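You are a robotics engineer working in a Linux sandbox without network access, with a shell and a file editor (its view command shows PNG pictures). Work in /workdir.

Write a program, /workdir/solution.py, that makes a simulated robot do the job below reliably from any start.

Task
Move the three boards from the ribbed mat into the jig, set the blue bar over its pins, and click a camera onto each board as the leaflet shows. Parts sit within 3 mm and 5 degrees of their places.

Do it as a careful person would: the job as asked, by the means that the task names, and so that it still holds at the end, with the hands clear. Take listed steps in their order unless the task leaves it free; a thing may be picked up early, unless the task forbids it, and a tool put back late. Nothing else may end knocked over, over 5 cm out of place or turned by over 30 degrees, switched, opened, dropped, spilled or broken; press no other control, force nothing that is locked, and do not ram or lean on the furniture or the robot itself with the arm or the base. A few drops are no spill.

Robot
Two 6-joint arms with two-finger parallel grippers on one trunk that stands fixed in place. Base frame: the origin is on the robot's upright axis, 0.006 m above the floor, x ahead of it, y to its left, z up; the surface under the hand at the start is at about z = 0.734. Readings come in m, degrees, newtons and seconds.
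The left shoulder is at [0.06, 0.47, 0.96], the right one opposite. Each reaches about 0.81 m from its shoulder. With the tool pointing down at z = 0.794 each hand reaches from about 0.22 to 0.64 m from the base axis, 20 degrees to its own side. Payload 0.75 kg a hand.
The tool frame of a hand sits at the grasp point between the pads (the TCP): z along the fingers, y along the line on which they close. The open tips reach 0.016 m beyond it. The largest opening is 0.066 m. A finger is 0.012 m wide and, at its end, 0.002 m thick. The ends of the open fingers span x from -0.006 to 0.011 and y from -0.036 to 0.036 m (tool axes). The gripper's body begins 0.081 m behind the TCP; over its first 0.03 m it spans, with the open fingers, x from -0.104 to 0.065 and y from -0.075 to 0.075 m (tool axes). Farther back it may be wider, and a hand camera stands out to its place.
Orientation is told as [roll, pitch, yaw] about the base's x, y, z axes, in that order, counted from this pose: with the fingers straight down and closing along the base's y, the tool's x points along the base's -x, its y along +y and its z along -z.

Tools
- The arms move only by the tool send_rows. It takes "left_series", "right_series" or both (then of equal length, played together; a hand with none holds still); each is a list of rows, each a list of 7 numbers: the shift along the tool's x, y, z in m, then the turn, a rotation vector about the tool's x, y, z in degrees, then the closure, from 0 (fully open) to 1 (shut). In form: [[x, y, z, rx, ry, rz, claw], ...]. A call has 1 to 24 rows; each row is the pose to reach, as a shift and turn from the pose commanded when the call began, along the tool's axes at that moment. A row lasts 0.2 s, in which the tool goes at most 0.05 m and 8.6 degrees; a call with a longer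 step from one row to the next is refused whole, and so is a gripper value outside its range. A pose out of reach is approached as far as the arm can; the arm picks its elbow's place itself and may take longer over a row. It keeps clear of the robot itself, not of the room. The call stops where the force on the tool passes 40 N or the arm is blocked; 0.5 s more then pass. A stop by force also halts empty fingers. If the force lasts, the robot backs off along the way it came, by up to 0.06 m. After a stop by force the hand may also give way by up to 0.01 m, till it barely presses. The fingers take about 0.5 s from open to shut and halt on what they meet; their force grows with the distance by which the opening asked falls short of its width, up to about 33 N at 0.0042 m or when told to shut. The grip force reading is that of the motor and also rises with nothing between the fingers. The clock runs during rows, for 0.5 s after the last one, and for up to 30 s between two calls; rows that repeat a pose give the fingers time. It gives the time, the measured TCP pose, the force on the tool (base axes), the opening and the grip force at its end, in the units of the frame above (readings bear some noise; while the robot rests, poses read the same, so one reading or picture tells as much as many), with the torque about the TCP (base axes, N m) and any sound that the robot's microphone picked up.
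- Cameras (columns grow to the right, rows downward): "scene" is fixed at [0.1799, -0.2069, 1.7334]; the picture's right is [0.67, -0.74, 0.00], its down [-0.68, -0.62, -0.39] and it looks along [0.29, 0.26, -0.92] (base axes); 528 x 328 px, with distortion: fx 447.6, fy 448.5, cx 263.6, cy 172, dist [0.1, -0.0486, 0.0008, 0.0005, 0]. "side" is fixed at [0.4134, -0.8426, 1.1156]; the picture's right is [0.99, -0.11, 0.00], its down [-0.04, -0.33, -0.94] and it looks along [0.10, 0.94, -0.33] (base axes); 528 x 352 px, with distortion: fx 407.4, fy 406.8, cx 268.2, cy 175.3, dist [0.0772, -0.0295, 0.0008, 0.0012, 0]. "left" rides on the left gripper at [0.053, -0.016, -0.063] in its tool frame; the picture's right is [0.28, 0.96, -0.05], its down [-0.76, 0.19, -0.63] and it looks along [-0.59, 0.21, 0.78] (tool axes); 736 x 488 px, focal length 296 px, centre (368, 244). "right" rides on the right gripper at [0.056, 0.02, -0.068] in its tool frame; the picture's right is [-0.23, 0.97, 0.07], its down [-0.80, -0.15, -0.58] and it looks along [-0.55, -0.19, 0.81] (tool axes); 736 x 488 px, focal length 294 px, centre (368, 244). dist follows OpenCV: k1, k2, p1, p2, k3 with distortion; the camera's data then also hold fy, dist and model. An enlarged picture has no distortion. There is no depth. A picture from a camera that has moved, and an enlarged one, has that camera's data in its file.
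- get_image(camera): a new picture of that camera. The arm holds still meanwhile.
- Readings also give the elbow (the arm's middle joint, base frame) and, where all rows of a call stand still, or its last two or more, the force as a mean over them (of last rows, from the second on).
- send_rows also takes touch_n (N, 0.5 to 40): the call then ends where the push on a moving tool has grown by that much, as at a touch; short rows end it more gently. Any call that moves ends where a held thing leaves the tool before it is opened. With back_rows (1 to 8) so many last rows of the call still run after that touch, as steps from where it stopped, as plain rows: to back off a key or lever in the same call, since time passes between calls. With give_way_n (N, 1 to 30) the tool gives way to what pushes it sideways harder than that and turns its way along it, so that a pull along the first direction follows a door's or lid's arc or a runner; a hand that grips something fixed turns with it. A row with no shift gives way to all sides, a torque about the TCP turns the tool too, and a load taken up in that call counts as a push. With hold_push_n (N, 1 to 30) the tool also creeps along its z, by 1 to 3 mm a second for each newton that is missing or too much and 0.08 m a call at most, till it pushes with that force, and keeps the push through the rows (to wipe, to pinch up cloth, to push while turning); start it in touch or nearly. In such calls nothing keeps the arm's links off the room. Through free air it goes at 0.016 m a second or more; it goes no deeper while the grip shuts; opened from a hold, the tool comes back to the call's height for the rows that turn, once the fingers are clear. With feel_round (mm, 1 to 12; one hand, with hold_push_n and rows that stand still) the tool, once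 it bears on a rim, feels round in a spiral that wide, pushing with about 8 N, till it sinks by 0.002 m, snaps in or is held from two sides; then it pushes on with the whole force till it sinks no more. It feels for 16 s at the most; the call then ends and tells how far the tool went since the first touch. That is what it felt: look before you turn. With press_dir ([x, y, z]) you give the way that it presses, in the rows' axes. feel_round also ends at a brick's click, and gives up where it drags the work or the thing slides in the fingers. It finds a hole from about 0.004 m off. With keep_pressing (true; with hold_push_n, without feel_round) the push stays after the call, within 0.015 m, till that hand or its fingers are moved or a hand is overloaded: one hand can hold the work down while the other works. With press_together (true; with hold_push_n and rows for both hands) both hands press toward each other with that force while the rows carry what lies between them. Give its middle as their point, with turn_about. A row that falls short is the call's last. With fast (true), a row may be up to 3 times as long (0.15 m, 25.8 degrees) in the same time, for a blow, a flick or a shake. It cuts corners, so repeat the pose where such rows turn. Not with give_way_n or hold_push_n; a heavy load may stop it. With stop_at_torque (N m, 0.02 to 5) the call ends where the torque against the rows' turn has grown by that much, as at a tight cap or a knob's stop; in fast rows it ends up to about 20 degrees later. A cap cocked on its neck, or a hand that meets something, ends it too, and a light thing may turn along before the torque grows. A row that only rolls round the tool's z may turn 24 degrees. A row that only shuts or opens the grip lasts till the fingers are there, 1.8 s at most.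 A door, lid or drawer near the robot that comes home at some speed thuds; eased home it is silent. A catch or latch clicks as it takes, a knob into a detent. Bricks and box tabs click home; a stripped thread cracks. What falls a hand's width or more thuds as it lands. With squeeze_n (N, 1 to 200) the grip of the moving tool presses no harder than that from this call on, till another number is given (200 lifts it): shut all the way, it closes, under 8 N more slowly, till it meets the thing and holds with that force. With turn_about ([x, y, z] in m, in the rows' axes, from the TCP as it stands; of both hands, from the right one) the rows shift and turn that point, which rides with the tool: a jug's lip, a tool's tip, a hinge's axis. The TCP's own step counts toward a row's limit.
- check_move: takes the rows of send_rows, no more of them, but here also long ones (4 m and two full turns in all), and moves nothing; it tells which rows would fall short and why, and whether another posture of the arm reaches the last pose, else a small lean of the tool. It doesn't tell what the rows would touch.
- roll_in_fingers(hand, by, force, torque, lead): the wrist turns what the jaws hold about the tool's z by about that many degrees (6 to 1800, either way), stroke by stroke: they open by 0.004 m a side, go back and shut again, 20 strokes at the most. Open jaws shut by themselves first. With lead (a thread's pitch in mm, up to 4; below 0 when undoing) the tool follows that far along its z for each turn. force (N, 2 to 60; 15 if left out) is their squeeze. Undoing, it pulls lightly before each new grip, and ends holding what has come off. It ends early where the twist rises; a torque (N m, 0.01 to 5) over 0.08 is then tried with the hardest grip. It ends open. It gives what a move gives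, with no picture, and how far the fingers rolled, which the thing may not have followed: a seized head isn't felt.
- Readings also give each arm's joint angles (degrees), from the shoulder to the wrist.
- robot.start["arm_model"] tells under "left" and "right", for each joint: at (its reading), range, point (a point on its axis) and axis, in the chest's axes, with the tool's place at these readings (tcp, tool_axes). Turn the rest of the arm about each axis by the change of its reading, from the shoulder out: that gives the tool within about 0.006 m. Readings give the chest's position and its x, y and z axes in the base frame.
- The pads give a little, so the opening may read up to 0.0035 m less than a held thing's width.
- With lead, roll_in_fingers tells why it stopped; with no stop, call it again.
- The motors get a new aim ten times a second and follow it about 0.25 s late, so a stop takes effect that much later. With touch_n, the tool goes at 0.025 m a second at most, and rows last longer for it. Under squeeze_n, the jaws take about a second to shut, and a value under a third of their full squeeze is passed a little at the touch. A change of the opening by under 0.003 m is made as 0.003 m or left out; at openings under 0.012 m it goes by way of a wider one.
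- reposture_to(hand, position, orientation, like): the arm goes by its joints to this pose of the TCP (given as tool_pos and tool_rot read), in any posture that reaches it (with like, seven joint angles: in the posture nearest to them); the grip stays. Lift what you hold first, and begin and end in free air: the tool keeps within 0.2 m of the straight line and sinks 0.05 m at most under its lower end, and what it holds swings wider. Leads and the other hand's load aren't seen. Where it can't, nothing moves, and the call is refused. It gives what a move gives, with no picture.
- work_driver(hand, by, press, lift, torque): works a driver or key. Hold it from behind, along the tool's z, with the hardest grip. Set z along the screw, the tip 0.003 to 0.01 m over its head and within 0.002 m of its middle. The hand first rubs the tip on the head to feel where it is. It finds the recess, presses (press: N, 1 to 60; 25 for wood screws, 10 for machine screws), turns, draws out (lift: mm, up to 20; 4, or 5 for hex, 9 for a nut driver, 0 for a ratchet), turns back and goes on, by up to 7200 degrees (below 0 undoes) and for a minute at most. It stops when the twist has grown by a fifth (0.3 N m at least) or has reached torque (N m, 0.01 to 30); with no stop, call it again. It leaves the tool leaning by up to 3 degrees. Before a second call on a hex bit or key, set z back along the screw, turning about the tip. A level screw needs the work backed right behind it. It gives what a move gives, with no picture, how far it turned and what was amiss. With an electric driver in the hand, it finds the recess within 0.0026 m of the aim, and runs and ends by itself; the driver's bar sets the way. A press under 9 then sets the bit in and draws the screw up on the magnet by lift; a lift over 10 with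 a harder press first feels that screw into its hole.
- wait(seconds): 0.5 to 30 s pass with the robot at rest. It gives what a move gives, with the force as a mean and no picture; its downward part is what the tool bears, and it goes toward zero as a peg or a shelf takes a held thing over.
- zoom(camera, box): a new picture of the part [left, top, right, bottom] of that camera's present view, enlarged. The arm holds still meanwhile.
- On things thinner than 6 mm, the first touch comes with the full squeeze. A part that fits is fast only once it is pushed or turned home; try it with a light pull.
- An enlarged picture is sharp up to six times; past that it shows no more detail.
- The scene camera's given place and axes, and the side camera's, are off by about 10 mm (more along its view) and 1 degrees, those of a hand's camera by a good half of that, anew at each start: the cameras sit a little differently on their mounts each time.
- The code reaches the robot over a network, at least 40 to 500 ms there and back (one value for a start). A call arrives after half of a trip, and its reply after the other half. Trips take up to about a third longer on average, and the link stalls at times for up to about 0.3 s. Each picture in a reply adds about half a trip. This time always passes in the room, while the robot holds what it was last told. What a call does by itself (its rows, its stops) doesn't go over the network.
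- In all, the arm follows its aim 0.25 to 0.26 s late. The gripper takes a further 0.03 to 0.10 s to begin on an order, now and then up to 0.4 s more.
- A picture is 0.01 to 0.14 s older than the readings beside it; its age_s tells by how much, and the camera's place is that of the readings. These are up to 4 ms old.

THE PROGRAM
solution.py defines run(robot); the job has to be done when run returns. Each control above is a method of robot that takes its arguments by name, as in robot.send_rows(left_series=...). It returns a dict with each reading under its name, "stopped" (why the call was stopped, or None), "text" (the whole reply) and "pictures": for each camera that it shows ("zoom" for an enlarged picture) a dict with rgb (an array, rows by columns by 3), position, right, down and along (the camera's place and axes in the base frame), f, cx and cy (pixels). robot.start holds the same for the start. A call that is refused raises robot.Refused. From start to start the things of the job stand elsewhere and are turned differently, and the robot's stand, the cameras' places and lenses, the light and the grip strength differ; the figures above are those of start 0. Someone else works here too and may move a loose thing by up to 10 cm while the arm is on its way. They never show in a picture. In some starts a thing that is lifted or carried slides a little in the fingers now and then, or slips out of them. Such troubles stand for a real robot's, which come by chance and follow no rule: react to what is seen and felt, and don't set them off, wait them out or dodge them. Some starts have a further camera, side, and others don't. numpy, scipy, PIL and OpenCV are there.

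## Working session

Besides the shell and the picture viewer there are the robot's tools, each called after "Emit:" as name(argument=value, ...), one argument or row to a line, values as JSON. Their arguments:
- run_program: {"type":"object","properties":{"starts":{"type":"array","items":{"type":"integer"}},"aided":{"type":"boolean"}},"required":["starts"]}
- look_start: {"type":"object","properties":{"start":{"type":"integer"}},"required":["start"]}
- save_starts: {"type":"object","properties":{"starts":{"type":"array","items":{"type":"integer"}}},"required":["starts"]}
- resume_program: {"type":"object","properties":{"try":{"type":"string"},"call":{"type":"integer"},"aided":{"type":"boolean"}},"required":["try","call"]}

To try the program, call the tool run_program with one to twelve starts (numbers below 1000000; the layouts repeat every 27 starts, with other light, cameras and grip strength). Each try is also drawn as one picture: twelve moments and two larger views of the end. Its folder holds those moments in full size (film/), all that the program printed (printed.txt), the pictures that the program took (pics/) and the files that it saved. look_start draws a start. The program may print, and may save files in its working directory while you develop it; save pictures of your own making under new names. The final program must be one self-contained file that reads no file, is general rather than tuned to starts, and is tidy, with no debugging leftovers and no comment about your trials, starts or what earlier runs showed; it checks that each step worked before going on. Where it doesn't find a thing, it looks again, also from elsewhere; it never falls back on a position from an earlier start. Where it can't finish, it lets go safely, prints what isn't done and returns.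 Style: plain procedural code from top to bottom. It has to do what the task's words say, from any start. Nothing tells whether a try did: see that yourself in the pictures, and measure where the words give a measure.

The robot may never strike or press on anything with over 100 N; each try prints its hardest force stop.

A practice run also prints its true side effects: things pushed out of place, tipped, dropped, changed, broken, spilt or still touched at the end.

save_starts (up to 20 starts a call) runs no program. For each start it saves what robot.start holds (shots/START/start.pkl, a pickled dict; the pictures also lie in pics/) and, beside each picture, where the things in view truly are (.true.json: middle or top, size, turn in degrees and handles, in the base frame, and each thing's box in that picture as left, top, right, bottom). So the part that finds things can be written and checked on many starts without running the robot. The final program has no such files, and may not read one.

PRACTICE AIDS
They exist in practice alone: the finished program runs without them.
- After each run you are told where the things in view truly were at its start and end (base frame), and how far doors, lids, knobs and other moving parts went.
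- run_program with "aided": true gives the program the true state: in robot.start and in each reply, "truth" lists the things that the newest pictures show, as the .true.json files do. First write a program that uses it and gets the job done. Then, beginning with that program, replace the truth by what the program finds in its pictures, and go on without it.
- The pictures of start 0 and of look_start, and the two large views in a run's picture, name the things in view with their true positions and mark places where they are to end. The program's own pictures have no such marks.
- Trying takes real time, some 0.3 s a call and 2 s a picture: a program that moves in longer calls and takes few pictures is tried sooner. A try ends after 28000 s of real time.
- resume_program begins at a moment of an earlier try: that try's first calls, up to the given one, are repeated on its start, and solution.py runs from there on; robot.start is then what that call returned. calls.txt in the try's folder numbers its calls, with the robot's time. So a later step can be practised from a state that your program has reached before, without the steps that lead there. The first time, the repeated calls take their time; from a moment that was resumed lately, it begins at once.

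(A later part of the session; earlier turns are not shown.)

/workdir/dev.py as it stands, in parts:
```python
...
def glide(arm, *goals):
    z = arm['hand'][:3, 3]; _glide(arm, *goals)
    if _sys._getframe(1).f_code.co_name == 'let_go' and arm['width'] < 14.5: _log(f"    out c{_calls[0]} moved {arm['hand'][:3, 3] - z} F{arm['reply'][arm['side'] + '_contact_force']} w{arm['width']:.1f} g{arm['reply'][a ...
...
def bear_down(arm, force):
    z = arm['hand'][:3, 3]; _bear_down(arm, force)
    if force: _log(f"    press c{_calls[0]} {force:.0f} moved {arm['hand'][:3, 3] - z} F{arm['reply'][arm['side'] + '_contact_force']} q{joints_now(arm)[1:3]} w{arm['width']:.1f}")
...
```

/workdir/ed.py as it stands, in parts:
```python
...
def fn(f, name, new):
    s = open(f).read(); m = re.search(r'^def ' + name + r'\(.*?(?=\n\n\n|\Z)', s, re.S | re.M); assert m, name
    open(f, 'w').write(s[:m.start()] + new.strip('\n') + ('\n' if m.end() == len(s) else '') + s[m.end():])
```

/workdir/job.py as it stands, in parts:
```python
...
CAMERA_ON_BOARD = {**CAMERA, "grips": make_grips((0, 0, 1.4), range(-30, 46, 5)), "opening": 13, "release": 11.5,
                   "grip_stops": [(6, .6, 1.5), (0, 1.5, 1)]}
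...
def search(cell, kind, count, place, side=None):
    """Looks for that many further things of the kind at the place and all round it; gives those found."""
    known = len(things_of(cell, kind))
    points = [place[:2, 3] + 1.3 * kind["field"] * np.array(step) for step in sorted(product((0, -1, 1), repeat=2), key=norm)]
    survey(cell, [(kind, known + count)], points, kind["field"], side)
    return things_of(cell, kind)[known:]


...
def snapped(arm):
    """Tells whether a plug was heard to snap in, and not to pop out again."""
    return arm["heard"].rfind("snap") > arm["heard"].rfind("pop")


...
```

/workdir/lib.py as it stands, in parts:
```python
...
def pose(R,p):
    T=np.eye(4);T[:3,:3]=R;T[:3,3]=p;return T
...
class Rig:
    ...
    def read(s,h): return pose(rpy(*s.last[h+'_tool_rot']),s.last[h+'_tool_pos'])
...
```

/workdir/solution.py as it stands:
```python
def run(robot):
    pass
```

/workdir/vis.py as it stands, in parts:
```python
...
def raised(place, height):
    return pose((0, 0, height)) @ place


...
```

```bash
cd /workdir && cat mot.py && cat dev.py && cat build.py
```

```text
from vis import *

# ---------------------------------------------------------------- the arms
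# Hand poses are those of the middle of the finger tips, with the axes of the tool.

TIP = pose((2.05, 0, 16))
DOWN = pose(turn=(0, 180, 0))
SHOULDERS = {"left": np.array([60, 470, 960]), "right": np.array([60, -470, 960])}
OTHER = {"left": "right", "right": "left"}
UPPER_ARM, FOREARM, WRIST = 305.8, 300.0, pose((0, 0, 199.7)) @ TIP
WIDEST = 66
SHOULDER_STOP = 81.2
CARRIER = np.array([(x, y, -depth) for x, depth, outer in ((-26, 53, 30), (8, 62, 30), (10, 85, 48), (-26, 100, 48)) for y in (5, outer)])
STIFFNESS = np.array([43, 240, 230, 65, 85, 10])


class Mishap(Exception):
    """A step did not work out."""


def wrist_of(side, hands):
    return (hands @ inv(WRIST))[..., :3, 3] - SHOULDERS[side]


def joints_for(side, hands):
    x, y, z = wrist_of(side, hands).T
    bend = np.arccos(np.clip((x * x + y * y + z * z - UPPER_ARM ** 2 - FOREARM ** 2) / (2 * UPPER_ARM * FOREARM), -1, 1))
    swing = np.arctan2(y, x)
    lift = np.arctan2(np.hypot(x, y), z) - np.arctan2(FOREARM * np.sin(bend), UPPER_ARM + FOREARM * np.cos(bend))
    forearm = Rotation.from_euler("ZY", np.c_[swing, lift + bend])
    return np.degrees(np.c_[swing, lift, bend, (forearm.inv() * Rotation.from_matrix(hands[:, :3, :3])).as_euler("ZYZ")])


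def hand_at(side, q):
    return (pose(SHOULDERS[side], (0, 0, q[0])) @ pose(turn=(0, q[1], 0)) @ pose((0, 0, UPPER_ARM), (0, q[2], 0))
            @ pose((0, 0, FOREARM), (0, 0, q[3])) @ pose(turn=(0, q[4], 0)) @ pose(turn=(0, 0, q[5])) @ WRIST)


def spare_reach(side, hands):
    """How far each hand pose is from the arm's limits, in about mm."""
    q = joints_for(side, hands)
    return np.min([598 - norm(wrist_of(side, hands), axis=1), 2 * (81 - q[:, 1]), 2 * (q[:, 4] - 12), 2 * (124 - q[:, 4]),
                   2 * (172 - abs(q[:, 5]))], axis=0)


def note(arm, reply):
    side = arm["side"]
    turn = Rotation.from_euler("xyz", reply[side + "_tool_rot"], degrees=True).as_rotvec(degrees=True)
    arm["hand"] = pose(1000 * np.array(reply[side + "_tool_pos"]), turn) @ DOWN @ TIP
    arm["width"] = 1000 * reply[side + "_width"]
    arm["reply"] = reply


def give(q):
    """How far the joints sag under the arm's weight, and how far friction holds them back."""
    out = UPPER_ARM * np.sin(np.radians(q[1])) + FOREARM * np.sin(np.radians(q[1] + q[2]))
    return np.array([0, out / 380, .5, 0, .1, 0]), np.array([.27, out / 640, .45, .03, .05, .15])


def joints_now(arm):
    return joints_for(arm["side"], arm["hand"][None])[0]


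def call(arm, control, **arguments):
    try:
        return getattr(arm["robot"], control)(**arguments)
    except arm["robot"].Refused as refusal:
        raise Mishap(f"the robot refused a call: {refusal}") from None


def take_aim(arm):
    """Gives the arm an absolute aim where it stands, from which later rows are counted."""
    position, orientation, angles = (list(arm["reply"][arm["side"] + name]) for name in ("_tool_pos", "_tool_rot", "_joint angles"))
    reply = call(arm, "reposture_to", hand=arm["side"], position=position, orientation=orientation, like=angles)
    arm["aim"], arm["trim"] = arm["hand"], np.zeros(6)
    note(arm, reply)


def send(arm, aims, **options):
    for first in range(0, len(aims), 24):
        steps = [TIP @ inv(arm["aim"]) @ aim @ inv(TIP) for aim in aims[first:first + 24]]
        rows = [[*(step[:3, 3] / 1000).tolist(), *turn_of(step).tolist(), arm["claw"]] for step in steps]
        note(arm, call(arm, "send_rows", **{arm["side"] + "_series": rows}, **options))
        arm["aim"] = aims[first:first + 24][-1]
        arm["heard"] += arm["reply"]["text"]
        arm["stops"] = arm["stops"] + 1 if arm["reply"]["stopped"] else 0
        if arm["stops"]:
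            arm["aim"] = arm["hand"]
            raise Mishap(f"the {arm['side']} arm was stopped: {arm['reply']['stopped']}")


def drive(arm, angles, step, free=True):
    """Leads the joints through the angles, aiming each ahead by its sag and its friction; in free air it learns the rest."""
    side, start = arm["side"], joints_now(arm)
    ways = np.clip(np.diff([start, *angles], axis=0) * len(angles) / 0.03, -1, 1)
    aims = [arm["aim"]]
    for q, way in zip(angles, ways):
        sag, friction = give(q)
        aim = q + arm["trim"] - sag + friction * way
        aim[1] = min(aim[1], SHOULDER_STOP)
        aims += between(aims[-1], hand_at(side, aim), step)
    send(arm, aims[1:] + aims[-1:] * 3)
    if free and aim[1] < SHOULDER_STOP:
        reached = joints_now(arm)
        lead = angles[-1] + friction * ways[-1] - reached
        moved = (reached - start) * ways[-1] > 0.12
        arm["trim"] += 0.3 * np.clip(lead - np.where(moved, friction * ways[-1], np.clip(lead, -friction, friction)), -1, 1)


def glide(arm, *goals):
    path = [hand for start, end in zip((arm["hand"], *goals), goals) for hand in between(start, end, 6)]
    drive(arm, joints_for(arm["side"], np.array(path)), 12)


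def nudge(arm, goal, free=True):
    """A short exact move: the sticky swing and elbow joints rest, so the hand may tilt a little."""
    side, q, moving = arm["side"], joints_now(arm), [1, 3, 4, 5]
    start = q.copy()
    for _ in range(3):
        hands = [hand_at(side, angles) for angles in (q, *(q + 0.1 * np.eye(6)[moving]))]
        misses = np.array([[*(goal - hand)[:3, 3], turn_of(goal @ inv(hand))[2]] for hand in hands])
        q[moving] += 0.1 * np.linalg.solve((misses[0] - misses[1:]).T, misses[0])
    if q[1] > start[1] - 0.1:
        q[1] = max(q[1], start[1] + 0.03)
    drive(arm, [q], 1, free)


def bear_down(arm, force):
    """Aims the soft joints so far past where they stand that the finger tips press straight down with the force."""
    q = joints_now(arm)
    heights = np.array([hand_at(arm["side"], angles)[2, 3] for angles in (q, *(q + np.eye(6)))])
    levers = (heights[0] - heights[1:]) / np.radians(1) / 1000
    drive(arm, [q + np.degrees(force * levers / STIFFNESS)], 4, free=False)


def rattle(arm, radius):
    """Circles and twists the hand a little as it bears down, so that what it holds slides off a chamfer."""
    position, upright = arm["aim"][:3, 3], pose(turn=turn_of(arm["aim"]))
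    circles = [pose(position + radius * np.array([np.cos(angle), np.sin(angle), 0]), (0, 0, radius / 3 * np.sin(1.5 * angle))) @ upright
               for angle in np.arange(16) * np.pi / 4]
    send(arm, circles + [arm["aim"]] * 2)


def between(start, end, step, spin=0):
    """Poses on the straight way to end; the turn about the vertical is made spin whole turns longer."""
    change = Rotation.from_matrix(end[:3, :3] @ start[:3, :3].T).as_quat(canonical=True)
    yaw = 2 * np.degrees(np.arctan2(change[2], change[3])) + 360 * spin
    tilt = turn_of(pose(turn=(0, 0, -yaw)) @ end @ inv(start))
    shift = end[:3, 3] - start[:3, 3]
    count = int(max(norm(shift) / step, np.hypot(yaw, norm(tilt)) / 6)) + 1
    upright = pose(turn=turn_of(start))
    return [pose(start[:3, 3] + k * shift, (0, 0, k * yaw)) @ pose(turn=k * tilt) @ upright
            for k in np.arange(1, count + 1) / count]


def open_to(arm, width):
    """Sets the opening that the fingers take during the next move."""
    arm["claw"] = float(np.clip(1 - width / WIDEST, 0, 1))


def set_opening(arm, width, **options):
    open_to(arm, width)
    send(arm, [arm["aim"]] * 3, **options)


def loosen(arm, width):
    """Opens the fingers a little and has them stay as they then are; repeated rows would take them by way of a wider opening."""
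    for _ in range(3):
        if arm["width"] < width - 2:
            open_to(arm, width)
            send(arm, [arm["aim"]])
    open_to(arm, arm["width"])


# ---------------------------------------------------------------- the hand cameras


def hide(view, points):
    """Leaves out the part of the view that a body with these corners covers."""
    outline = cv2.convexHull(np.int32(pixels(view, apply(inv(view["pose"]), points))))
    cv2.fillConvexPoly(view["open"], outline, 0)


def finger_corners(width, side, depths):
    return np.array([(x, side * (width / 2 + y), -d) for d in depths
                     for x in (5.3 + .2 * d, -5.3 - .353 * d) for y in (.096 * d - .3, 1.9 + .45 * d)])


def hide_fingers(view, arm):
    for side in (1, -1):
        hide(view, apply(arm["hand"], finger_corners(arm["width"], side, (-.3, 70))))
        hide(view, apply(arm["hand"], (CARRIER + (0, arm["width"] / 2, 0)) * (1, side, 1)))


def blank_view(arm):
    """The part of its view that the fingers leave to the hand's camera, without a picture."""
    view = {**arm["lens"], "pose": arm["hand"] @ arm["mount"], "open": arm["lens"]["open"].copy()}
    hide_fingers(view, arm)
    return view


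def look(arm, points=None, fingers=False):
    """A picture of the hand's camera, enlarged to the points if there are any."""
    camera, lens = arm["hand"] @ arm["mount"], arm["lens"]
    if points is None:
        picture = call(arm, "get_image", camera=arm["side"])["pictures"][arm["side"]]
    else:
        size = np.array(lens["open"].shape[::-1])
        at = np.clip(pixels(lens, apply(inv(camera), points)), 0, size)
        extent = size * np.clip((np.ptp(at, axis=0) / size).max(), 1 / 6, 1)
        corner = np.clip((at.min(0) + at.max(0) - extent) / 2, 0, size - extent)
        picture = call(arm, "zoom", camera=arm["side"], box=[*corner.tolist(), *(corner + extent).tolist()])["pictures"]["zoom"]
    view = {**make_view(picture), "pose": camera}
    if not fingers:
        hide_fingers(view, arm)
    return view


def calibrate(arm):
    """Finds the camera's true place on the hand from the outline of the fingers; tells whether they were made out."""
    given = arm["hand"] @ inv(TIP)
    shape, leeway = fingers_shape(arm["width"]), (6, 6, 8, .3, .3, .3)
    wide = look(arm, fingers=True)
    tool, _ = best_of(fit([(wide, shape)], given, (12, 10, 8, 6, 4, 3, 2, 1), leeway, given @ pose(shift))
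                      for shift in product((-15, -5, 5, 15), repeat=3))
    close = look(arm, apply(tool, shape[shape[:, 2] > 0, :3]), fingers=True)
    tool, share = fit([(wide, shape), (close, shape)], given, (1, .6, .4, .3), leeway, tool)
    if share > 0.6:
        arm["mount"] = inv(tool @ TIP) @ wide["pose"]
    return share > 0.6


def make_arm(robot, side):
    arm = {"robot": robot, "side": side, "claw": 0.0, "heard": "", "stops": 0, "lens": make_view(robot.start["pictures"][side])}
    note(arm, robot.start)
    arm["mount"] = inv(arm["hand"]) @ arm["lens"]["pose"]
    return arm


# ======== development hooks
import sys as _sys, pickle as _pickle, os as _os, traceback as _tb, time as _time
np.set_printoptions(suppress=True, precision=1, linewidth=200)
_n = [0]; _calls = [0]; _os.makedirs('ov', exist_ok=True)
_home_in = home_in
def _draw(view, shape, place, reach):
    im = np.clip(view['rgb'], 0, 255).astype(np.uint8); im[view['open'] == 0] = im[view['open'] == 0] // 2 + np.uint8((40, 0, 0))
    pts, edge, across, found = match_edges(view, shape, place, reach)
    if len(pts):
        at = pixels(view, apply(inv(view['pose']) @ place, pts)); good = found & (abs(((at - edge) * across).sum(1)) < 1.3)
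        for (x, y), g in zip(at, good): cv2.circle(im, (int(round(x * 8)), int(round(y * 8))), 10, (0, 255, 0) if g else (255, 0, 255), -1, 16, 3)
    return im
def home_in(view, kind, guess, reach, twist):
    stages = kind['stages']; place, share = _home_in(view, kind, guess, reach, twist); _n[0] += 1; d = inv(guess[0]) @ place
    f = _sys._getframe(); names = []
    while f: names.append(f.f_code.co_name); f = f.f_back
    who = '<'.join([x for x in names[1:7] if x not in ('sight', 'locate', 'run', '_run', 'bring', 'seat_offset', 'check_seat')][:1])
    _log(f"  #{_n[0]} c{_calls[0]} {kind['name']}{kind['width'] if 'righted' in kind else ''} {who} r{reach} q{share:.2f} d{d[:3, 3]} {turn_of(d)}")
    cv2.imwrite(f'ov/{_n[0]}.jpg', _draw(view, shape_from(apply(inv(place), view['pose'][:3, 3]), stages[-1][0], kind), place, stages[-1][1])[..., ::-1])
    _pickle.dump((dict(view, rgb=cv2.imencode('.png', np.clip(view['rgb'] + .5, 0, 255).astype(np.uint8))[1], open=cv2.imencode('.png', view['open'])[1]), kind if kind['name'] == 'jig' or 'righted' in kind else kind['name'], guess, reach, twist, None, place, share), open(f'ov/{_n[0]}.pkl', 'wb'))
    return place, share
def _log(*a):
    with open('log.txt', 'a') as f: _print(*a, file=f)
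_print = print
def print(*a):
    _log(*a)
    if isinstance(a[0], str) and a[0][:1].isupper(): _print(f'c{_calls[0]}', ' '.join(map(str, a)).replace('Trying again, as ', '').replace('arm was stopped: stopped in ', '').replace('; the commanded pose is now the measured one', '')[:100])
_drive = drive; _moves = []
def drive(arm, angles, step, free=True):
    m = dict(side=arm['side'], q0=joints_now(arm), want=np.array(angles), step=step, free=free, aim0=arm['aim'], trim=arm['trim'].copy(), hold='grip' in str([t.keys() for t in _cell.get('things', [])]))
    _drive(arm, angles, step, free); m.update(q1=joints_now(arm), aim1=arm['aim']); _moves.append(m); _pickle.dump(_moves, open('moves.pkl', 'wb'))
_cell = {}
_set_up = set_up
def set_up(cell):
    global _cell
    _cell = cell; _set_up(cell)
_nudge = nudge
def nudge(arm, goal, free=True):
    d = (goal - arm['hand'])[:3, 3]; _nudge(arm, goal, free)
    _log(f"    nudge c{_calls[0]} {d} miss {(arm['hand'] - goal)[:3, 3]} spare {spare_reach(arm['side'], arm['hand'][None])} F{arm['reply'][arm['side'] + '_contact_force']} w{arm['width']:.1f}")
class _Robot:
    def __init__(s, r): s.r = r; s.start = r.start; s.Refused = r.Refused
    def __getattr__(s, k):
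        def call(**kw):
            _calls[0] += 1; rep = getattr(s.r, k)(**kw)
            extra = [l for l in rep['text'].split('\n') if any(w in l.lower() for w in ('sound', 'heard', 'click', 'thud'))]
            if extra or rep.get('stopped'): _log('    !!', _calls[0], extra, rep.get('stopped'))
            return rep
        return call
KINDS = {k['name']: k for k in (BOARD, BAR, CAMERA, JIG, REST)}
def checkpoint(cell, label=''):
    state = dict(cell, jig=None, things=[dict(t, kind=t['kind']['name'], **({'stages': t['kind']['stages'], 'covers': t['kind']['covers']} if t['kind']['name'] == 'jig' else {})) for t in cell['things']],
                 arms={s: {k: v for k, v in a.items() if k not in ('robot', 'lens', 'reply', 'view')} | {'lens': {'f': a['lens']['f'], 'centre': a['lens']['centre'], 'shape': a['lens']['open'].shape}} for s, a in cell['arms'].items()})
    _pickle.dump(state, open(f'state{_calls[0]}.pkl', 'wb')); _log(f'== state {_calls[0]} {label} cpu {_time.process_time():.0f}')
def restore(robot):
    global _cell
    import base64
    cell = _cell = _pickle.loads(base64.b64decode(_STATE)); _calls[0] = _CALL
    for t in cell['things']: t['kind'] = dict(JIG, stages=t.pop('stages'), covers=t.pop('covers')) if 'stages' in t else KINDS[t['kind']]
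    for a in cell['arms'].values():
        a['robot'] = robot; a['stops'] = 0; a['lens']['open'] = np.ones(a['lens']['shape'], np.uint8)
    cell['jig'] = things_of(cell, JIG)[0]
    for t in cell['things']: t['old'] = 'seat' in t
    reply = robot.wait(seconds=0.5)
    for a in cell['arms'].values(): note(a, reply)
    return cell
_bring = bring
_settled = settled
def settled(jig, t): return t if t.get('old') else _settled(jig, t)
_search = search
def search(cell, kind, count, *a): return [] if count == 4 and things_of(cell, kind) else _search(cell, kind, count, *a)
def bring(cell, kind, *a):
    done = [t for t in things_of(cell, kind) if t.get('old') and offset_between(t['seat'], a[0][0])[0] < 10]
    if done and len(a) == 1: return done[0]
    held = [t for t in things_of(cell, kind) if 'grip' in t]
    if held: a = a[0], held
    checkpoint(cell, kind['name']); return _bring(cell, kind, *a)
_set_in = set_in
def set_in(cell, *a):
    checkpoint(cell, 'set_in'); return _set_in(cell, *a)
_click_on = click_on
def click_on(cell, *a):
    checkpoint(cell, 'click_on'); return _click_on(cell, *a)
_tamp = tamp
def tamp(cell, *a):
    checkpoint(cell, 'tamp'); return _tamp(cell, *a)
_bring_over = bring_over
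def bring_over(cell, arm, thing, seat):
    g = _bring_over(cell, arm, thing, seat); _log('tilt', turn_of(inv(seat) @ g), 'gripforce', arm['reply'][arm['side'] + '_grasp_force'], 'corner', min((apply(thing['grip'], (x, 0, 0)) for x in (-5, 5)), key=lambda p: p[2])); return g
_run = run
def run(robot):
    t = _time.time()
    try: _run(_Robot(robot))
    except Exception: _log(_tb.format_exc()); _print(_tb.format_exc()[-300:])
    _print('real', round(_time.time() - t), 'cpu', round(_time.process_time()))
_s = [0]
def snap(arm, cam='side', size=110, dz=-20):
    r = arm['robot']
    try: p = r.get_image(camera=cam)['pictures'][cam]
    except Exception: cam = 'scene'; p = r.get_image(camera=cam)['pictures'][cam]
    v = make_view(p); loc = apply(inv(v['pose']), arm['hand'][:3, 3] + (0, 0, dz)); u = pixels(v, loc); h, w = p['rgb'].shape[:2]
    e = np.array([1, h / w]) * max(size * v['f'] / loc[2], w / 12); c = np.clip(u - e, 0, np.array([w, h]) - 2 * e)
    im = r.zoom(camera=cam, box=[*c.tolist(), *(c + 2 * e).tolist()])['pictures']['zoom']['rgb']; _s[0] += 1
    cv2.imwrite(f'ov/{1000 + _s[0]}.jpg', im[..., ::-1]); _log(f'  snap {1000 + _s[0]}')
TRIES = 20
_seat_offset = seat_offset
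def seat_offset(arm, thing, *a):
    d = _seat_offset(arm, thing, *a); _log(_sys._getframe(1).f_code.co_name if 'grip' in thing else 'check', thing['kind']['name'], d[:3, 3], turn_of(d)); return d
_rattle = rattle
def rattle(arm, r):
    z = arm['hand'][:3, 3]; _rattle(arm, r); _log(f"    rattle c{_calls[0]} {r:.1f} moved {arm['hand'][:3, 3] - z}")
_fit = fit
def fit(sights, *a):
    r = _fit(sights, *a)
    if len(sights) == 2: _log(f'calibrate q{r[1]:.2f}')
    return r
_glide = glide
def glide(arm, *goals):
    z = arm['hand'][:3, 3]; _glide(arm, *goals)
    if _sys._getframe(1).f_code.co_name == 'let_go' and arm['width'] < 14.5: _log(f"    out c{_calls[0]} moved {arm['hand'][:3, 3] - z} F{arm['reply'][arm['side'] + '_contact_force']} w{arm['width']:.1f} g{arm['reply'][arm['side'] + '_grasp_force']}")
_plan = plan
def plan(cell, thing, seats):
    way = _plan(cell, thing, seats); g = way['grip']
    _log('plan', thing['kind']['name'], thing['place'][:3, 3], f"cost {way['cost']:.1f}", way['side'], f"lean {np.degrees(np.arctan2(g[0, 2], -g[2, 2])):.0f}", 'flip' if g[0, 0] > 0 else 'normal', ('spot', way['spot'][:3, 3].round().tolist(), round(yaw_of(way['spot']))) if 'spot' in way else '')
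    return way
_bear_down = bear_down
def bear_down(arm, force):
    z = arm['hand'][:3, 3]; _bear_down(arm, force)
    if force: _log(f"    press c{_calls[0]} {force:.0f} moved {arm['hand'][:3, 3] - z} F{arm['reply'][arm['side'] + '_contact_force']} q{joints_now(arm)[1:3]} w{arm['width']:.1f}")
_on_seat = on_seat
def on_seat(cell, arm, thing, seat, *a):
    if _sys._getframe(1).f_locals.get('camera', {}).get('old'): return True
    return _on_seat(cell, arm, thing, seat, *a)
_send = send
def send(arm, aims, **o):
    z = arm['hand'][:3, 3]
    try: _send(arm, aims, **o)
    finally:
        if _sys._getframe(1).f_code.co_name in ('loosen', 'slip_out'): _log(f"    {_sys._getframe(1).f_code.co_name} c{_calls[0]} moved {arm['hand'][:3, 3] - z} F{arm['reply'][arm['side'] + '_contact_force']} w{arm['width']:.1f} g{arm['reply'][arm['side'] + '_grasp_force']}")
import sys,base64,re
src=open('vis.py').read()+'\n\n'+open('mot.py').read().replace('from vis import *\n\n','')+'\n\n'+open('job.py').read().replace('from mot import *\n\n','')
for extra in sys.argv[1:]:
    if extra.endswith('.pkl'): src+=f"\n_STATE = {base64.b64encode(open(extra,'rb').read())!r}\n_CALL = {re.findall('[0-9]+',extra)[-1]}\n"
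    else: src+=open(extra).read()
open('solution.py','w').write(src); compile(src,'solution.py','exec'); print(len(src.split('\n')),'lines')
```

```bash
cd /workdir && cat x_rel.py && cat ed.py && cat kp.sh brief.sh lg.sh
```

```text
def _run(robot):
    cell = restore(robot)
    camera = [t for t in cell['things'] if 'grip' in t][0]; arm = cell['arms'][camera['side']]
    k = len([t for t in things_of(cell, CAMERA) if 'seat' in t])
    board = [b for b in things_of(cell, BOARD) if abs(b['seat'][1, 3] - SLOTS[k]) < 10][0]; bar = things_of(cell, BAR)[0]
    board["kind"] = {**BOARD, "covers": [(inv(board["seat"]) @ bar["seat"], BAR["boxes"][0])]}
    seat = board['seat'] @ ON_BOARD
    camera = _bring(cell, CAMERA, [seat], [camera])
    rng = np.random.default_rng(1)
    for n in range(36):
        ok = on_seat(cell, arm, board, board['seat'])
        _log('RESULT', ok)
        if not ok:
            snap(arm); _bring(cell, BOARD, [board['seat']], [board]); jig = cell['jig']; keep = jig['kind']; boards = things_of(cell, BOARD)
            jig["kind"] = loaded_jig(boards, [], boards)
            if not on_seat(cell, overlook(cell, arm["side"], bar["place"][:2, 3], 200), bar, bar["seat"]):
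                _log('BAR OFF'); bar = _settled(jig, _bring(cell, BAR, ON_PINS, [bar]))
            jig['kind'] = keep; camera['place'] = jig['place'] @ seat; approach(cell, arm, camera, make_grips((0, 0, 15), [25], flips=(180,))[0])
        if not on_seat(cell, arm, camera, seat): _log('CAMERA OFF'); break
        lean, x, y, roll = rng.choice([15, 25, 35, 45]), rng.uniform(-3, 1.5), rng.uniform(-.7, .7), rng.uniform(-3, 3)
        camera['kind'] = CAMERA_ON_BOARD; CAMERA_ON_BOARD['squeeze'] = (32, 20)[n % 2]
        try:
            arm['heard'] = 'snap'
            grasp(cell, arm, camera, pose(turn=(roll, 0, 0)) @ make_grips((x, 0, 0), [lean], flips=(180,))[0])
            bear_down(arm, 13); bear_down(arm, 18); check_hold(arm, camera)
            _log('CASE', n, 'V', n % 3, 'lean', lean, f'roll {roll:.1f}', 'corner', min((apply(camera['grip'], (x, 0, 0)) for x in (-5, 5)), key=lambda p: p[2]))
            release(arm, camera, n % 3)
        except Mishap as m:
            _log('MISHAP', m)
            if 'grip' in camera: let_go(arm, camera)
            withdraw(cell, arm, 95); take_aim(arm)


def release(arm, thing, v):
    bear_down(arm, -1 if v == 2 else 0); grip = thing.pop('grip'); thing.update(place=arm["hand"] @ inv(grip))
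    loosen(arm, 11.5); z = arm['hand'][:3, 3]
    if v == 1: glide(arm, thing["place"] @ pose((-8, 0, 0)) @ grip); _log('    slid', arm['hand'][:3, 3] - z, arm['width'])
    glide(arm, raised(arm["hand"], 30))
import re
def sub(f, a, b):
    s = open(f).read(); assert s.count(a) == 1, (s.count(a), a); open(f, 'w').write(s.replace(a, b))
def fn(f, name, new):
    s = open(f).read(); m = re.search(r'^def ' + name + r'\(.*?(?=\n\n\n|\Z)', s, re.S | re.M); assert m, name
    open(f, 'w').write(s[:m.start()] + new.strip('\n') + ('\n' if m.end() == len(s) else '') + s[m.end():])
for d in runs/$1_start*; do n=$(basename $d); mkdir -p keep/$n; cp -r $d/ov $d/*.pkl $d/*.txt keep/$n/ 2>/dev/null; done
grep -E "^(plan|Trying|Giving|Not done|Done|check|tilt|==|The hands|Traceback)|!!" keep/$1/log.txt | cut -c1-150
awk -v a=$2 -v b=$3 '{ if (match($0, / c[0-9]+ /)) c = substr($0, RSTART + 2, RLENGTH - 3) + 0; if (c >= a && c <= b) print }' keep/$1/log.txt | cut -c1-160
```

```bash
cd /workdir && cat vis.py
```

```text
from itertools import product

import cv2
import numpy as np
from numpy.linalg import inv, norm
from scipy.spatial.transform import Rotation

# ---------------------------------------------------------------- poses (mm, degrees)


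def pose(position=(0, 0, 0), turn=(0, 0, 0)):
    """4x4 pose from a position and a rotation vector."""
    T = np.eye(4)
    T[:3, :3] = Rotation.from_rotvec(turn, degrees=True).as_matrix()
    T[:3, 3] = position
    return T


def from_axes(axes, position):
    return pose(1000 * np.array(position), Rotation.from_matrix(np.transpose(axes)).as_rotvec(degrees=True))


def raised(place, height):
    return pose((0, 0, height)) @ place


def turn_of(T):
    return Rotation.from_matrix(T[:3, :3]).as_rotvec(degrees=True)


def yaw_of(T):
    return np.degrees(np.arctan2(T[1, 0], T[0, 0]))


def apply(T, points):
    return np.asarray(points, float) @ T[:3, :3].T + T[:3, 3]


# ---------------------------------------------------------------- shapes of the things
# A shape is a list of edge samples: point, direction, height of the foot below it, tint.
# The tint is the change of colour met when crossing the edge from its right to its left.

TINTS = np.array([[.4, .4, .4], [-.4, -.4, -.4], [.5, .5, -1], [1, 0, -1], [-1, 0, 1], [0, -1, 1], [0, -.2, 1], [.4, -.9, 1]],
                 np.float32)
LIGHT, DARK, YELLOW, ORANGE, STEEL, BLUE, SKY, ROYAL = range(8)


def line(start, end, tint, step, foot=None):
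    start, end = np.array(start, float), np.array(end, float)
    count = max(1, int(norm(end - start) / step))
    points = start + (end - start) * np.arange(1, count + 1)[:, None] / (count + 1)
    feet = points[:, 2] if foot is None else np.full(count, foot)
    return np.c_[points, np.tile((end - start) / norm(end - start), (count, 1)), feet, np.full(count, tint)]


def patch(x0, x1, y0, y1, z, tint, step, foot=None, sides=(0, 1, 2, 3)):
    corners = [(x0, y0, z), (x1, y0, z), (x1, y1, z), (x0, y1, z), (x0, y0, z)]
    return np.vstack([line(corners[i], corners[i + 1], tint, step, foot) for i in sides])


def disc(x, y, z, radius, tint, count, foot=None):
    c, s = np.cos(np.arange(count) * 2 * np.pi / count), np.sin(np.arange(count) * 2 * np.pi / count)
    one = np.ones(count)
    return np.c_[x + radius * c, y + radius * s, z * one, -s, c, 0 * one, (z if foot is None else foot) * one, tint * one]


def print_frame(x0, x1, y0, y1, step, sides=(0, 1, 2, 3)):
    w = 0.24
    return np.vstack([patch(x0 - w, x1 + w, y0 - w, y1 + w, 0, LIGHT, step, sides=sides),
                      patch(x0 + w, x1 - w, y0 + w, y1 - w, 0, DARK, step, sides=sides)])


def moved(shape, place):
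    points = apply(place, shape[:, :3])
    return np.c_[points, shape[:, 3:6] @ place[:3, :3].T, shape[:, 6] + points[:, 2] - shape[:, 2], shape[:, 7]]


def chamfered(face, crest, back):
    return (face, 0), (face, 16.2), (crest, 20.5), (back, 20.5), (back, 0)


def outline(corners, eye, tint, step):
    """The edges that bound a convex body as seen from eye."""
    shadow = (corners - eye)[:, :2] / (eye[2] - corners[:, 2:])
    ring = corners[cv2.convexHull(np.float32(shadow), returnPoints=False)[:, 0]]
    return np.vstack([line(a, b, tint, step) for a, b in zip(ring, np.roll(ring, -1, axis=0))])


def bar_face(half):
    return np.vstack([patch(-148, 148, -half, half, 0, ROYAL, 3, sides=(0, 2)), patch(-151.8, 151.8, -half, half, 0, ROYAL, 1, sides=(1, 3))])


def fingers_shape(width):
    edges = []
    for side in (1, -1):
        corners = np.array([(12, 12.6, -9), (7.04, 1.66, 16), (7.04, .06, 16), (-2.94, .06, 16), (-17.06, 3.9, -24)])
        corners = ((corners + (0, width / 2, 0)) * (1, side, 1))[::side]
        edges += [line(a, b, DARK, 0.8) for a, b in zip(corners, corners[1:])]
    return np.vstack(edges)


BOARD_ROUGH = np.vstack([
    patch(-60.8, -28.8, -30.1, 30.7, .5, LIGHT, 3), disc(46.5, 16.5, 4.5, 12.1, YELLOW, 24, foot=.6),
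    disc(46.5, 16.5, 4.75, 9.85, STEEL, 20), patch(45, 53.5, -20.1, -11.9, 3.6, LIGHT, 3)])
BOARD_FINE = np.vstack(
    [disc(-33.1 - 7.6 * i, y, .67, 1, DARK, 8) for i in range(4) for y in (22, 7.8, -6.8, -21)]
    + [disc(-22.5, y, 0, 1.69, LIGHT, 12) for y in np.arange(-17, 19, 5)]
    + [disc(x, y, 0, 2.65, LIGHT, 16) for x, y in ((57.5, -23.1), (5.5, 27), (2.5, -26.5), (-25, 25.5), (-25.5, -24))]
    + [print_frame(-18, 26, -17, 24, 2), print_frame(28.38, 34.19, -13.84, -1.19, 1)])
MODULE_EDGES = np.vstack([
    disc(0, 0, 4.44, 3.27, DARK, 36, foot=4), disc(0, 0, 4.44, 1.33, BLUE, 12),
    patch(-15.86, -14.91, -7.4, 2.37, .79, LIGHT, .45), patch(-13.3, -5, -3.02, 3.02, .26, ORANGE, .6, sides=(0, 2)),
    line((-7.53, 2.3, .37), (-7.53, -2.3, .37), BLUE, .6), line((-13.5, -2.8, .79), (-13.5, 2.8, .79), STEEL, .6, foot=.26)])
SLOTS = (92, 0, -92)
JIG_EDGES = np.vstack(
    [patch(-105.7, 105.7, -155.7, 155.7, 0, ORANGE, 6, foot=-7.6)]
    + [patch(-87.6, 98, y - 21.8, y + 21.8, 9.7, STEEL, 6, foot=0, sides=(0, 1, 2)) for y in SLOTS])
JIG_POSTS = [np.array(corners) * (1, side, 1) + (0, slot, 0) for slot in SLOTS for side in (1, -1) for corners in (
    *([(x, y, z) for x in ends for y, z in chamfered(30.9, 33.5, 36.6)] for ends in ((-67.8, -58.7), (2.1, 14.2))),
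    [(x, y, z) for x, z in chamfered(24.7, 27.6, 29.8) for y in (27.9, 35)],
    [(x, y, z) for x, z in chamfered(-91.2, -94.3, -97.3) for y in (16, 25.1)])]
BAR_EDGES = np.vstack([bar_face(7.7), disc(-142, 0, 0, 4.72, DARK, 28), disc(142, 0, 0, 4.72, DARK, 28)])
BAR_SIDE_EDGES = np.vstack([bar_face(5.7)] + [patch(x - 15, x + 15, -10.8, -6, -2, DARK, 1, foot=-14, sides=(0, 1, 3)) for x in SLOTS])
BAR_BACK_EDGES = np.vstack([BAR_EDGES] + [patch(x - 15, x + 15, -6, 6, 5, DARK, 1, foot=0) for x in SLOTS])
REST_EDGES = patch(-48, 48, -52, 52, 0, LIGHT, 4)
SAMPLE_CARD_EDGES = patch(-95, 69, -38, 46, -3, YELLOW, 3)

# ---------------------------------------------------------------- finding shapes in pictures

NARROWING = np.array([3, 2, 1.4, 1, 1])


def make_view(picture, correction=np.eye(4)):
    return {"pose": from_axes([picture["right"], picture["down"], picture["along"]], picture["position"]) @ correction,
            "f": picture["f"], "centre": np.array([picture["cx"], picture["cy"]]) - 0.5,
            "rgb": cv2.GaussianBlur(picture["rgb"].astype(np.float32), (0, 0), 0.7),
            "open": np.ones(picture["rgb"].shape[:2], np.uint8)}


def pixels(view, local):
    """Pixels of points given in the camera's axes."""
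    return local[..., :2] / np.maximum(local[..., 2:], 1) * view["f"] + view["centre"]


def sample(image, at):
    at = at.astype(np.float32)
    return cv2.remap(image, at[..., 0], at[..., 1], cv2.INTER_LINEAR)


def count_shown(view, place, edges):
    return sample(view["open"], pixels(view, apply(inv(view["pose"]) @ place, edges[None, :, :3]))).sum()


def silhouette(shape, eye):
    """Edge points as seen from eye: a side that faces it shows its foot."""
    points = shape[:, :3].copy()
    facing = np.cross(eye - points, shape[:, 3:6])[:, 2] > 0
    points[facing, 2] = shape[facing, 6]
    return points


def in_linear_light(strips):
    """Undoes the camera's gamma, by which blur makes the bright, narrow bar look wider and thus nearer."""
    level = strips.mean((1, 2), keepdims=True) + 10
    return level / 2.2 * (strips / level) ** 2.2


def match_edges(view, shape, place, reach):
    """Looks across each edge of the shape for the step in colour that belongs to it."""
    to_camera = inv(view["pose"]) @ place
    points = silhouette(shape, inv(to_camera)[:3, 3])
    local = apply(to_camera, points)
    at = pixels(view, local)
    shown = (sample(view["open"], at[None])[0] > 0) & (local[:, 2] > 10)
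    points, local, at, shape = points[shown], local[shown], at[shown], shape[shown]
    if not shown.any():
        return points, at, at, np.zeros(0, bool)
    along = pixels(view, local + 0.1 * shape[:, 3:6] @ to_camera[:3, :3].T) - at
    along /= norm(along, axis=1, keepdims=True)
    across = np.c_[along[:, 1], -along[:, 0]]
    span = int(np.clip(reach * view["f"] / np.median(local[:, 2]), 2, 40)) + 2
    steps = np.arange(-span, span + 1)
    strip = sum(sample(view["rgb"], at[:, None] + steps[:, None] * across[:, None] + k * along[:, None]) for k in (-1, 0, 1)) / 3
    if np.mean(shape[:, 7] == ROYAL) > 0.25:
        strip = in_linear_light(strip)
    rise = np.einsum("nsc,nc->ns", strip[:, 2:] - strip[:, :-2], TINTS[shape[:, 7].astype(int)])
    before, here, after = rise[:, :-2], rise[:, 1:-1], rise[:, 2:]
    merit = np.sqrt(here * ((here >= before) & (here > after) & (here > 7))) * np.exp(-(steps[2:-2] / span) ** 2)
    best = np.arange(len(at)), merit.argmax(1)
    offset = steps[2:-2][best[1]] + (before - after)[best] / np.minimum(2 * (before - 2 * here + after)[best], -1e-6)
    return points, at + offset[:, None] * across, across, merit[best] > 0


def fit(sights, guess, reaches, leeway=(15, 15, 15, 3, 3, 10), place=None, least=0):
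    """Pose at which the shapes lie on their edges in the views, and the share found of those in sight, or of the least expected."""
    place = guess if place is None else place
    stiffness = 1 / np.square(leeway)
    for reach in reaches:
        matches = [match_edges(view, shape, place, reach) for view, shape in sights]
        for _ in range(3):
            drift = inv(guess) @ place
            normal, pull, hits = np.diag(stiffness), stiffness * np.r_[drift[:3, 3], turn_of(drift)], []
            for (view, _), (points, edge, across, found) in zip(sights, matches):
                to_camera = inv(view["pose"]) @ place
                local = apply(to_camera, points)
                scale = view["f"] / local[:, 2]
                error = ((pixels(view, local) - edge) * across).sum(1)
                slope = scale[:, None] * np.c_[across, -(across * local[:, :2]).sum(1) / local[:, 2]] @ to_camera[:3, :3]
                slope = np.c_[slope, np.radians(np.cross(points, slope))]
                spread = np.maximum(0.6, reach * scale / 2.5)
                weight = found / (1 + (error / spread) ** 2) ** 2 / (2 * spread) ** 2
                normal += slope.T @ (slope * weight[:, None])
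                pull += slope.T @ (weight * error)
                hits += list(found & (abs(error) < np.maximum(1, reach * scale / 2)))
            change = -np.linalg.solve(normal, pull)
            place = place @ pose(change[:3], change[3:])
    return place, np.sum(hits) / max(len(hits), least, 60)


def best_of(results):
    return max(results, key=lambda result: result[1])


def top_view(view, frame, half, grain):
    """The picture laid on the plane z = 0 of frame: rows run along y, columns along x."""
    xs, ys = (np.arange(-n, n + 1) * grain for n in np.ceil(np.divide(half, grain)))
    local = apply(inv(view["pose"]) @ frame, np.stack(np.broadcast_arrays(xs, ys[:, None], 0), -1))
    at = pixels(view, local)
    blur = 0.4 * grain * view["f"] / norm(view["pose"][:3, 3] - frame[:3, 3])
    shown = cv2.erode(sample(view["open"], at) * (local[..., 2] > 10), np.ones((5, 5)))
    return sample(cv2.GaussianBlur(view["rgb"], (0, 0), blur), at), shown


def scan(view, shape, guess, reach, twist, grain, count=1):
    """The likeliest poses of the shape in its plane, within reach and twist of the guess."""
    eye = apply(inv(guess), view["pose"][:3, 3])
    rim = int(norm(shape[:, :3], axis=1).max() * 1.2 / grain) + 2
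    turns = np.linspace(-twist, twist, 2 * int(twist * rim / 150) + 3)
    image, shown = top_view(view, guess, np.ones(2) * reach + rim * grain, grain)
    image = cv2.GaussianBlur(image, (0, 0), 1)
    angles = np.arange(16) * np.pi / 8
    answer = {}
    for tint in np.unique(shape[:, 7]):
        down, right = np.gradient(image @ TINTS[int(tint)])
        gain = shown / (np.hypot(down, right) + 1 + image.mean(2) / 25)
        answer[tint] = [((right * np.cos(a) + down * np.sin(a)) * gain).astype(np.float32) for a in angles]
    size = np.subtract(shown.shape, 2 * rim)
    best, best_turn = np.full(size, -1e9, np.float32), np.zeros(size)
    for turn in turns:
        turned = pose(turn=(0, 0, turn))
        points = silhouette(shape, apply(inv(turned), eye))
        points = apply(turned, [points, points + shape[:, 3:6]])
        points, onward = eye + (points - eye) * eye[2] / (eye[2] - points[..., 2:])
        cells = np.clip(np.round(points[:, :2] / grain).astype(int) + rim, 0, 2 * rim)
        facing = np.round(np.arctan2((onward - points)[:, 0], (points - onward)[:, 1]) * 8 / np.pi).astype(int) % 16
        score = np.zeros(size, np.float32)
        for (x, y), way, tint in zip(cells, facing, shape[:, 7]):
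            score += answer[tint][way][y:y + size[0], x:x + size[1]]
        best_turn[score > best] = turn
        best = np.maximum(best, score)
    best -= np.float32(0.06 * best.max() * norm(np.indices(size).T / size - 0.5, axis=2).T)
    places = []
    for _ in range(count):
        y, x = np.unravel_index(best.argmax(), size)
        places.append(guess @ pose(((x - size[1] // 2) * grain, (y - size[0] // 2) * grain, 0), (0, 0, best_turn[y, x])))
        cv2.circle(best, (int(x), int(y)), rim // 2, -1e9, -1)
    return places


def yellow(rgb):
    red, green, blue = np.moveaxis(rgb, -1, 0)
    return (blue < 0.58 * green) & (red > 0.9 * green) & (red < 1.24 * green)


def tumbled_boards(view, bench):
    """Poses for boards that lie askew: any yellow ring may hold a coin cell, with the white keypad in some direction from it."""
    turns = Rotation.from_euler("xyz", list(product(range(-50, 51, 10), range(-48, 25, 6), range(0, 360, 3))), degrees=True)
    square, coin = patch(-1, 1, -1, 1, 0, LIGHT, .3)[:, :3], np.array([46.5, 16.5, 3])
    rims = [(square * (16 + out, 30 + out, 1) - (44.8, 0, 0) - coin) @ turns.inv().as_matrix() for out in (-3, 3)]
    rings, places = cv2.dilate(np.uint8(yellow(view["rgb"])), np.ones((5, 5))), []
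    for ring in cv2.findContours(rings, cv2.RETR_EXTERNAL, cv2.CHAIN_APPROX_NONE)[0]:
        (middle, radius), fits = cv2.minEnclosingCircle(ring), []
        for blur in (1.5, 2.5, 3.5, 4.5):
            centre = apply(view["pose"], np.r_[middle - view["centre"], view["f"]] * 12.2 / max(radius - blur, 1))
            if -20 < centre[2] - bench < 140:
                inside, outside = (sample(view["rgb"].min(2), pixels(view, apply(inv(view["pose"]), centre + rim))) for rim in rims)
                for turn in turns[np.argsort((outside - inside).clip(-60).sum(1))[:4]].as_rotvec(degrees=True):
                    fits.append(fit([(view, BOARD_ROUGH)], pose(centre, turn) @ pose(-coin), (6, 4.5, 3, 2, 1.5)))
        places += [place for place, _ in sorted(fits, key=lambda result: result[1])[-2:]]
    return places


def shape_from(eye, edges, kind):
    """The edges, with the outlines of the kind's posts, as far as none of its covers hides them from eye."""
    shape = np.vstack([edges] + [outline(post, eye, SKY, 3) for post in kind.get("posts", ())])
    for frame, box in kind.get("covers", ()):
        start, ends = apply(inv(frame), eye), apply(inv(frame), silhouette(shape, eye))
        crossings = (np.reshape(box, (3, 2)).T[:, None] - start) / (ends - start)
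        entering, leaving = crossings.min(0).max(1), crossings.max(0).min(1)
        shape = shape[(entering > leaving) | (leaving > 0.999)]
    return shape


def jog(view, kind, place, share):
    """A poor fit may rest on part of the edges only, so it is tried anew, turned and moved about those."""
    eye = apply(inv(place), view["pose"][:3, 3])
    stages = [(shape_from(eye, edges, kind), grain) for edges, grain in kind["stages"]]
    least = count_shown(view, place, stages[-1][0])
    while 0.1 < share < 0.65:
        points, _, _, found = match_edges(view, stages[-1][0], place, 2 * stages[-1][1])
        pivot, results = points[found].sum(0) / max(found.sum(), 1), []
        for sign, (shift, *turn) in product((1, -1), np.diag([0.05, 2 * kind["sway"], 4, 4])):
            trial = start = place @ pose(pivot + sign * shift * (eye - pivot), sign * np.array(turn)) @ pose(-pivot)
            for shape, grain in stages:
                trial, merit = fit([(view, shape)], start, grain * NARROWING, (15, 15, 10, kind["sway"], 3, 5), trial, least)
            results.append((trial, merit))
        if best_of(results)[1] < share + 0.025:
            break
        place, share = best_of(results)
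    return place, share


def home_in(view, kind, guesses, reach, twist):
    """Scans and fits ever finer shapes round one guess after another; gives the best pose and its share of edges found."""
    along, across = np.ones(2) * reach
    stages = [stage for stage in kind["stages"][:-1] if along > 2.5 * stage[1]] + kind["stages"][-1:]
    leeway = (along, across, min(along / 3, 10), kind["sway"], 2, twist)
    results, merits = [], []
    for guess in guesses:
        place, near = guess, (reach, twist)
        for stage, (edges, grain) in enumerate(stages):
            shape = shape_from(apply(inv(place), view["pose"][:3, 3]), edges, kind)
            place = scan(view, shape, place, *near, grain)[0]
            prior = prior if stage else place
            least = count_shown(view, guesses[0], shape) if along <= 5 else 0
            place, share = fit([(view, shape)], prior, grain * NARROWING, leeway, place, least)
            near = (2 * grain, 2)
        results.append(jog(view, kind, place, share))
        strays = [norm((inv(start) @ results[-1][0])[:3, 3] / (along, across, along)) for start in (guess, guesses[0])]
        merits.append(results[-1][1] - 0.02 * strays[0] - 0.02 * min(strays[1], 3))
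        if max(merits) > 0.83 - 0.05 * min(len(results), 3):
            break
    return results[np.argmax(merits)]
```

```bash
cd /workdir && cp job.py job_098.py && python - <<'E'
from ed import *
import re
s=open('job.py').read()
m=re.search(r'^def slip_out\(.*?\n\n\n', s, re.S|re.M); s=s[:m.start()]+s[m.end():]; open('job.py','w').write(s)
fn('job.py','let_go','''
def let_go(arm, thing):
    """Opens the fingers and lifts them; from beside a snapped camera they first slide back, or they might take its board along."""
    bear_down(arm, 0)
    grip = thing.pop("grip")
    thing.update(place=arm["hand"] @ inv(grip), misses=0)
    (loosen if thing["kind"] is CAMERA_ON_BOARD else set_opening)(arm, thing["kind"]["release"])
    if snapped(arm):
        glide(arm, thing["place"] @ pose((-8, 0, 0)) @ grip)
    glide(arm, raised(arm["hand"], 30))
''')
E
python build.py dev.py
```

```text
1521 lines
```

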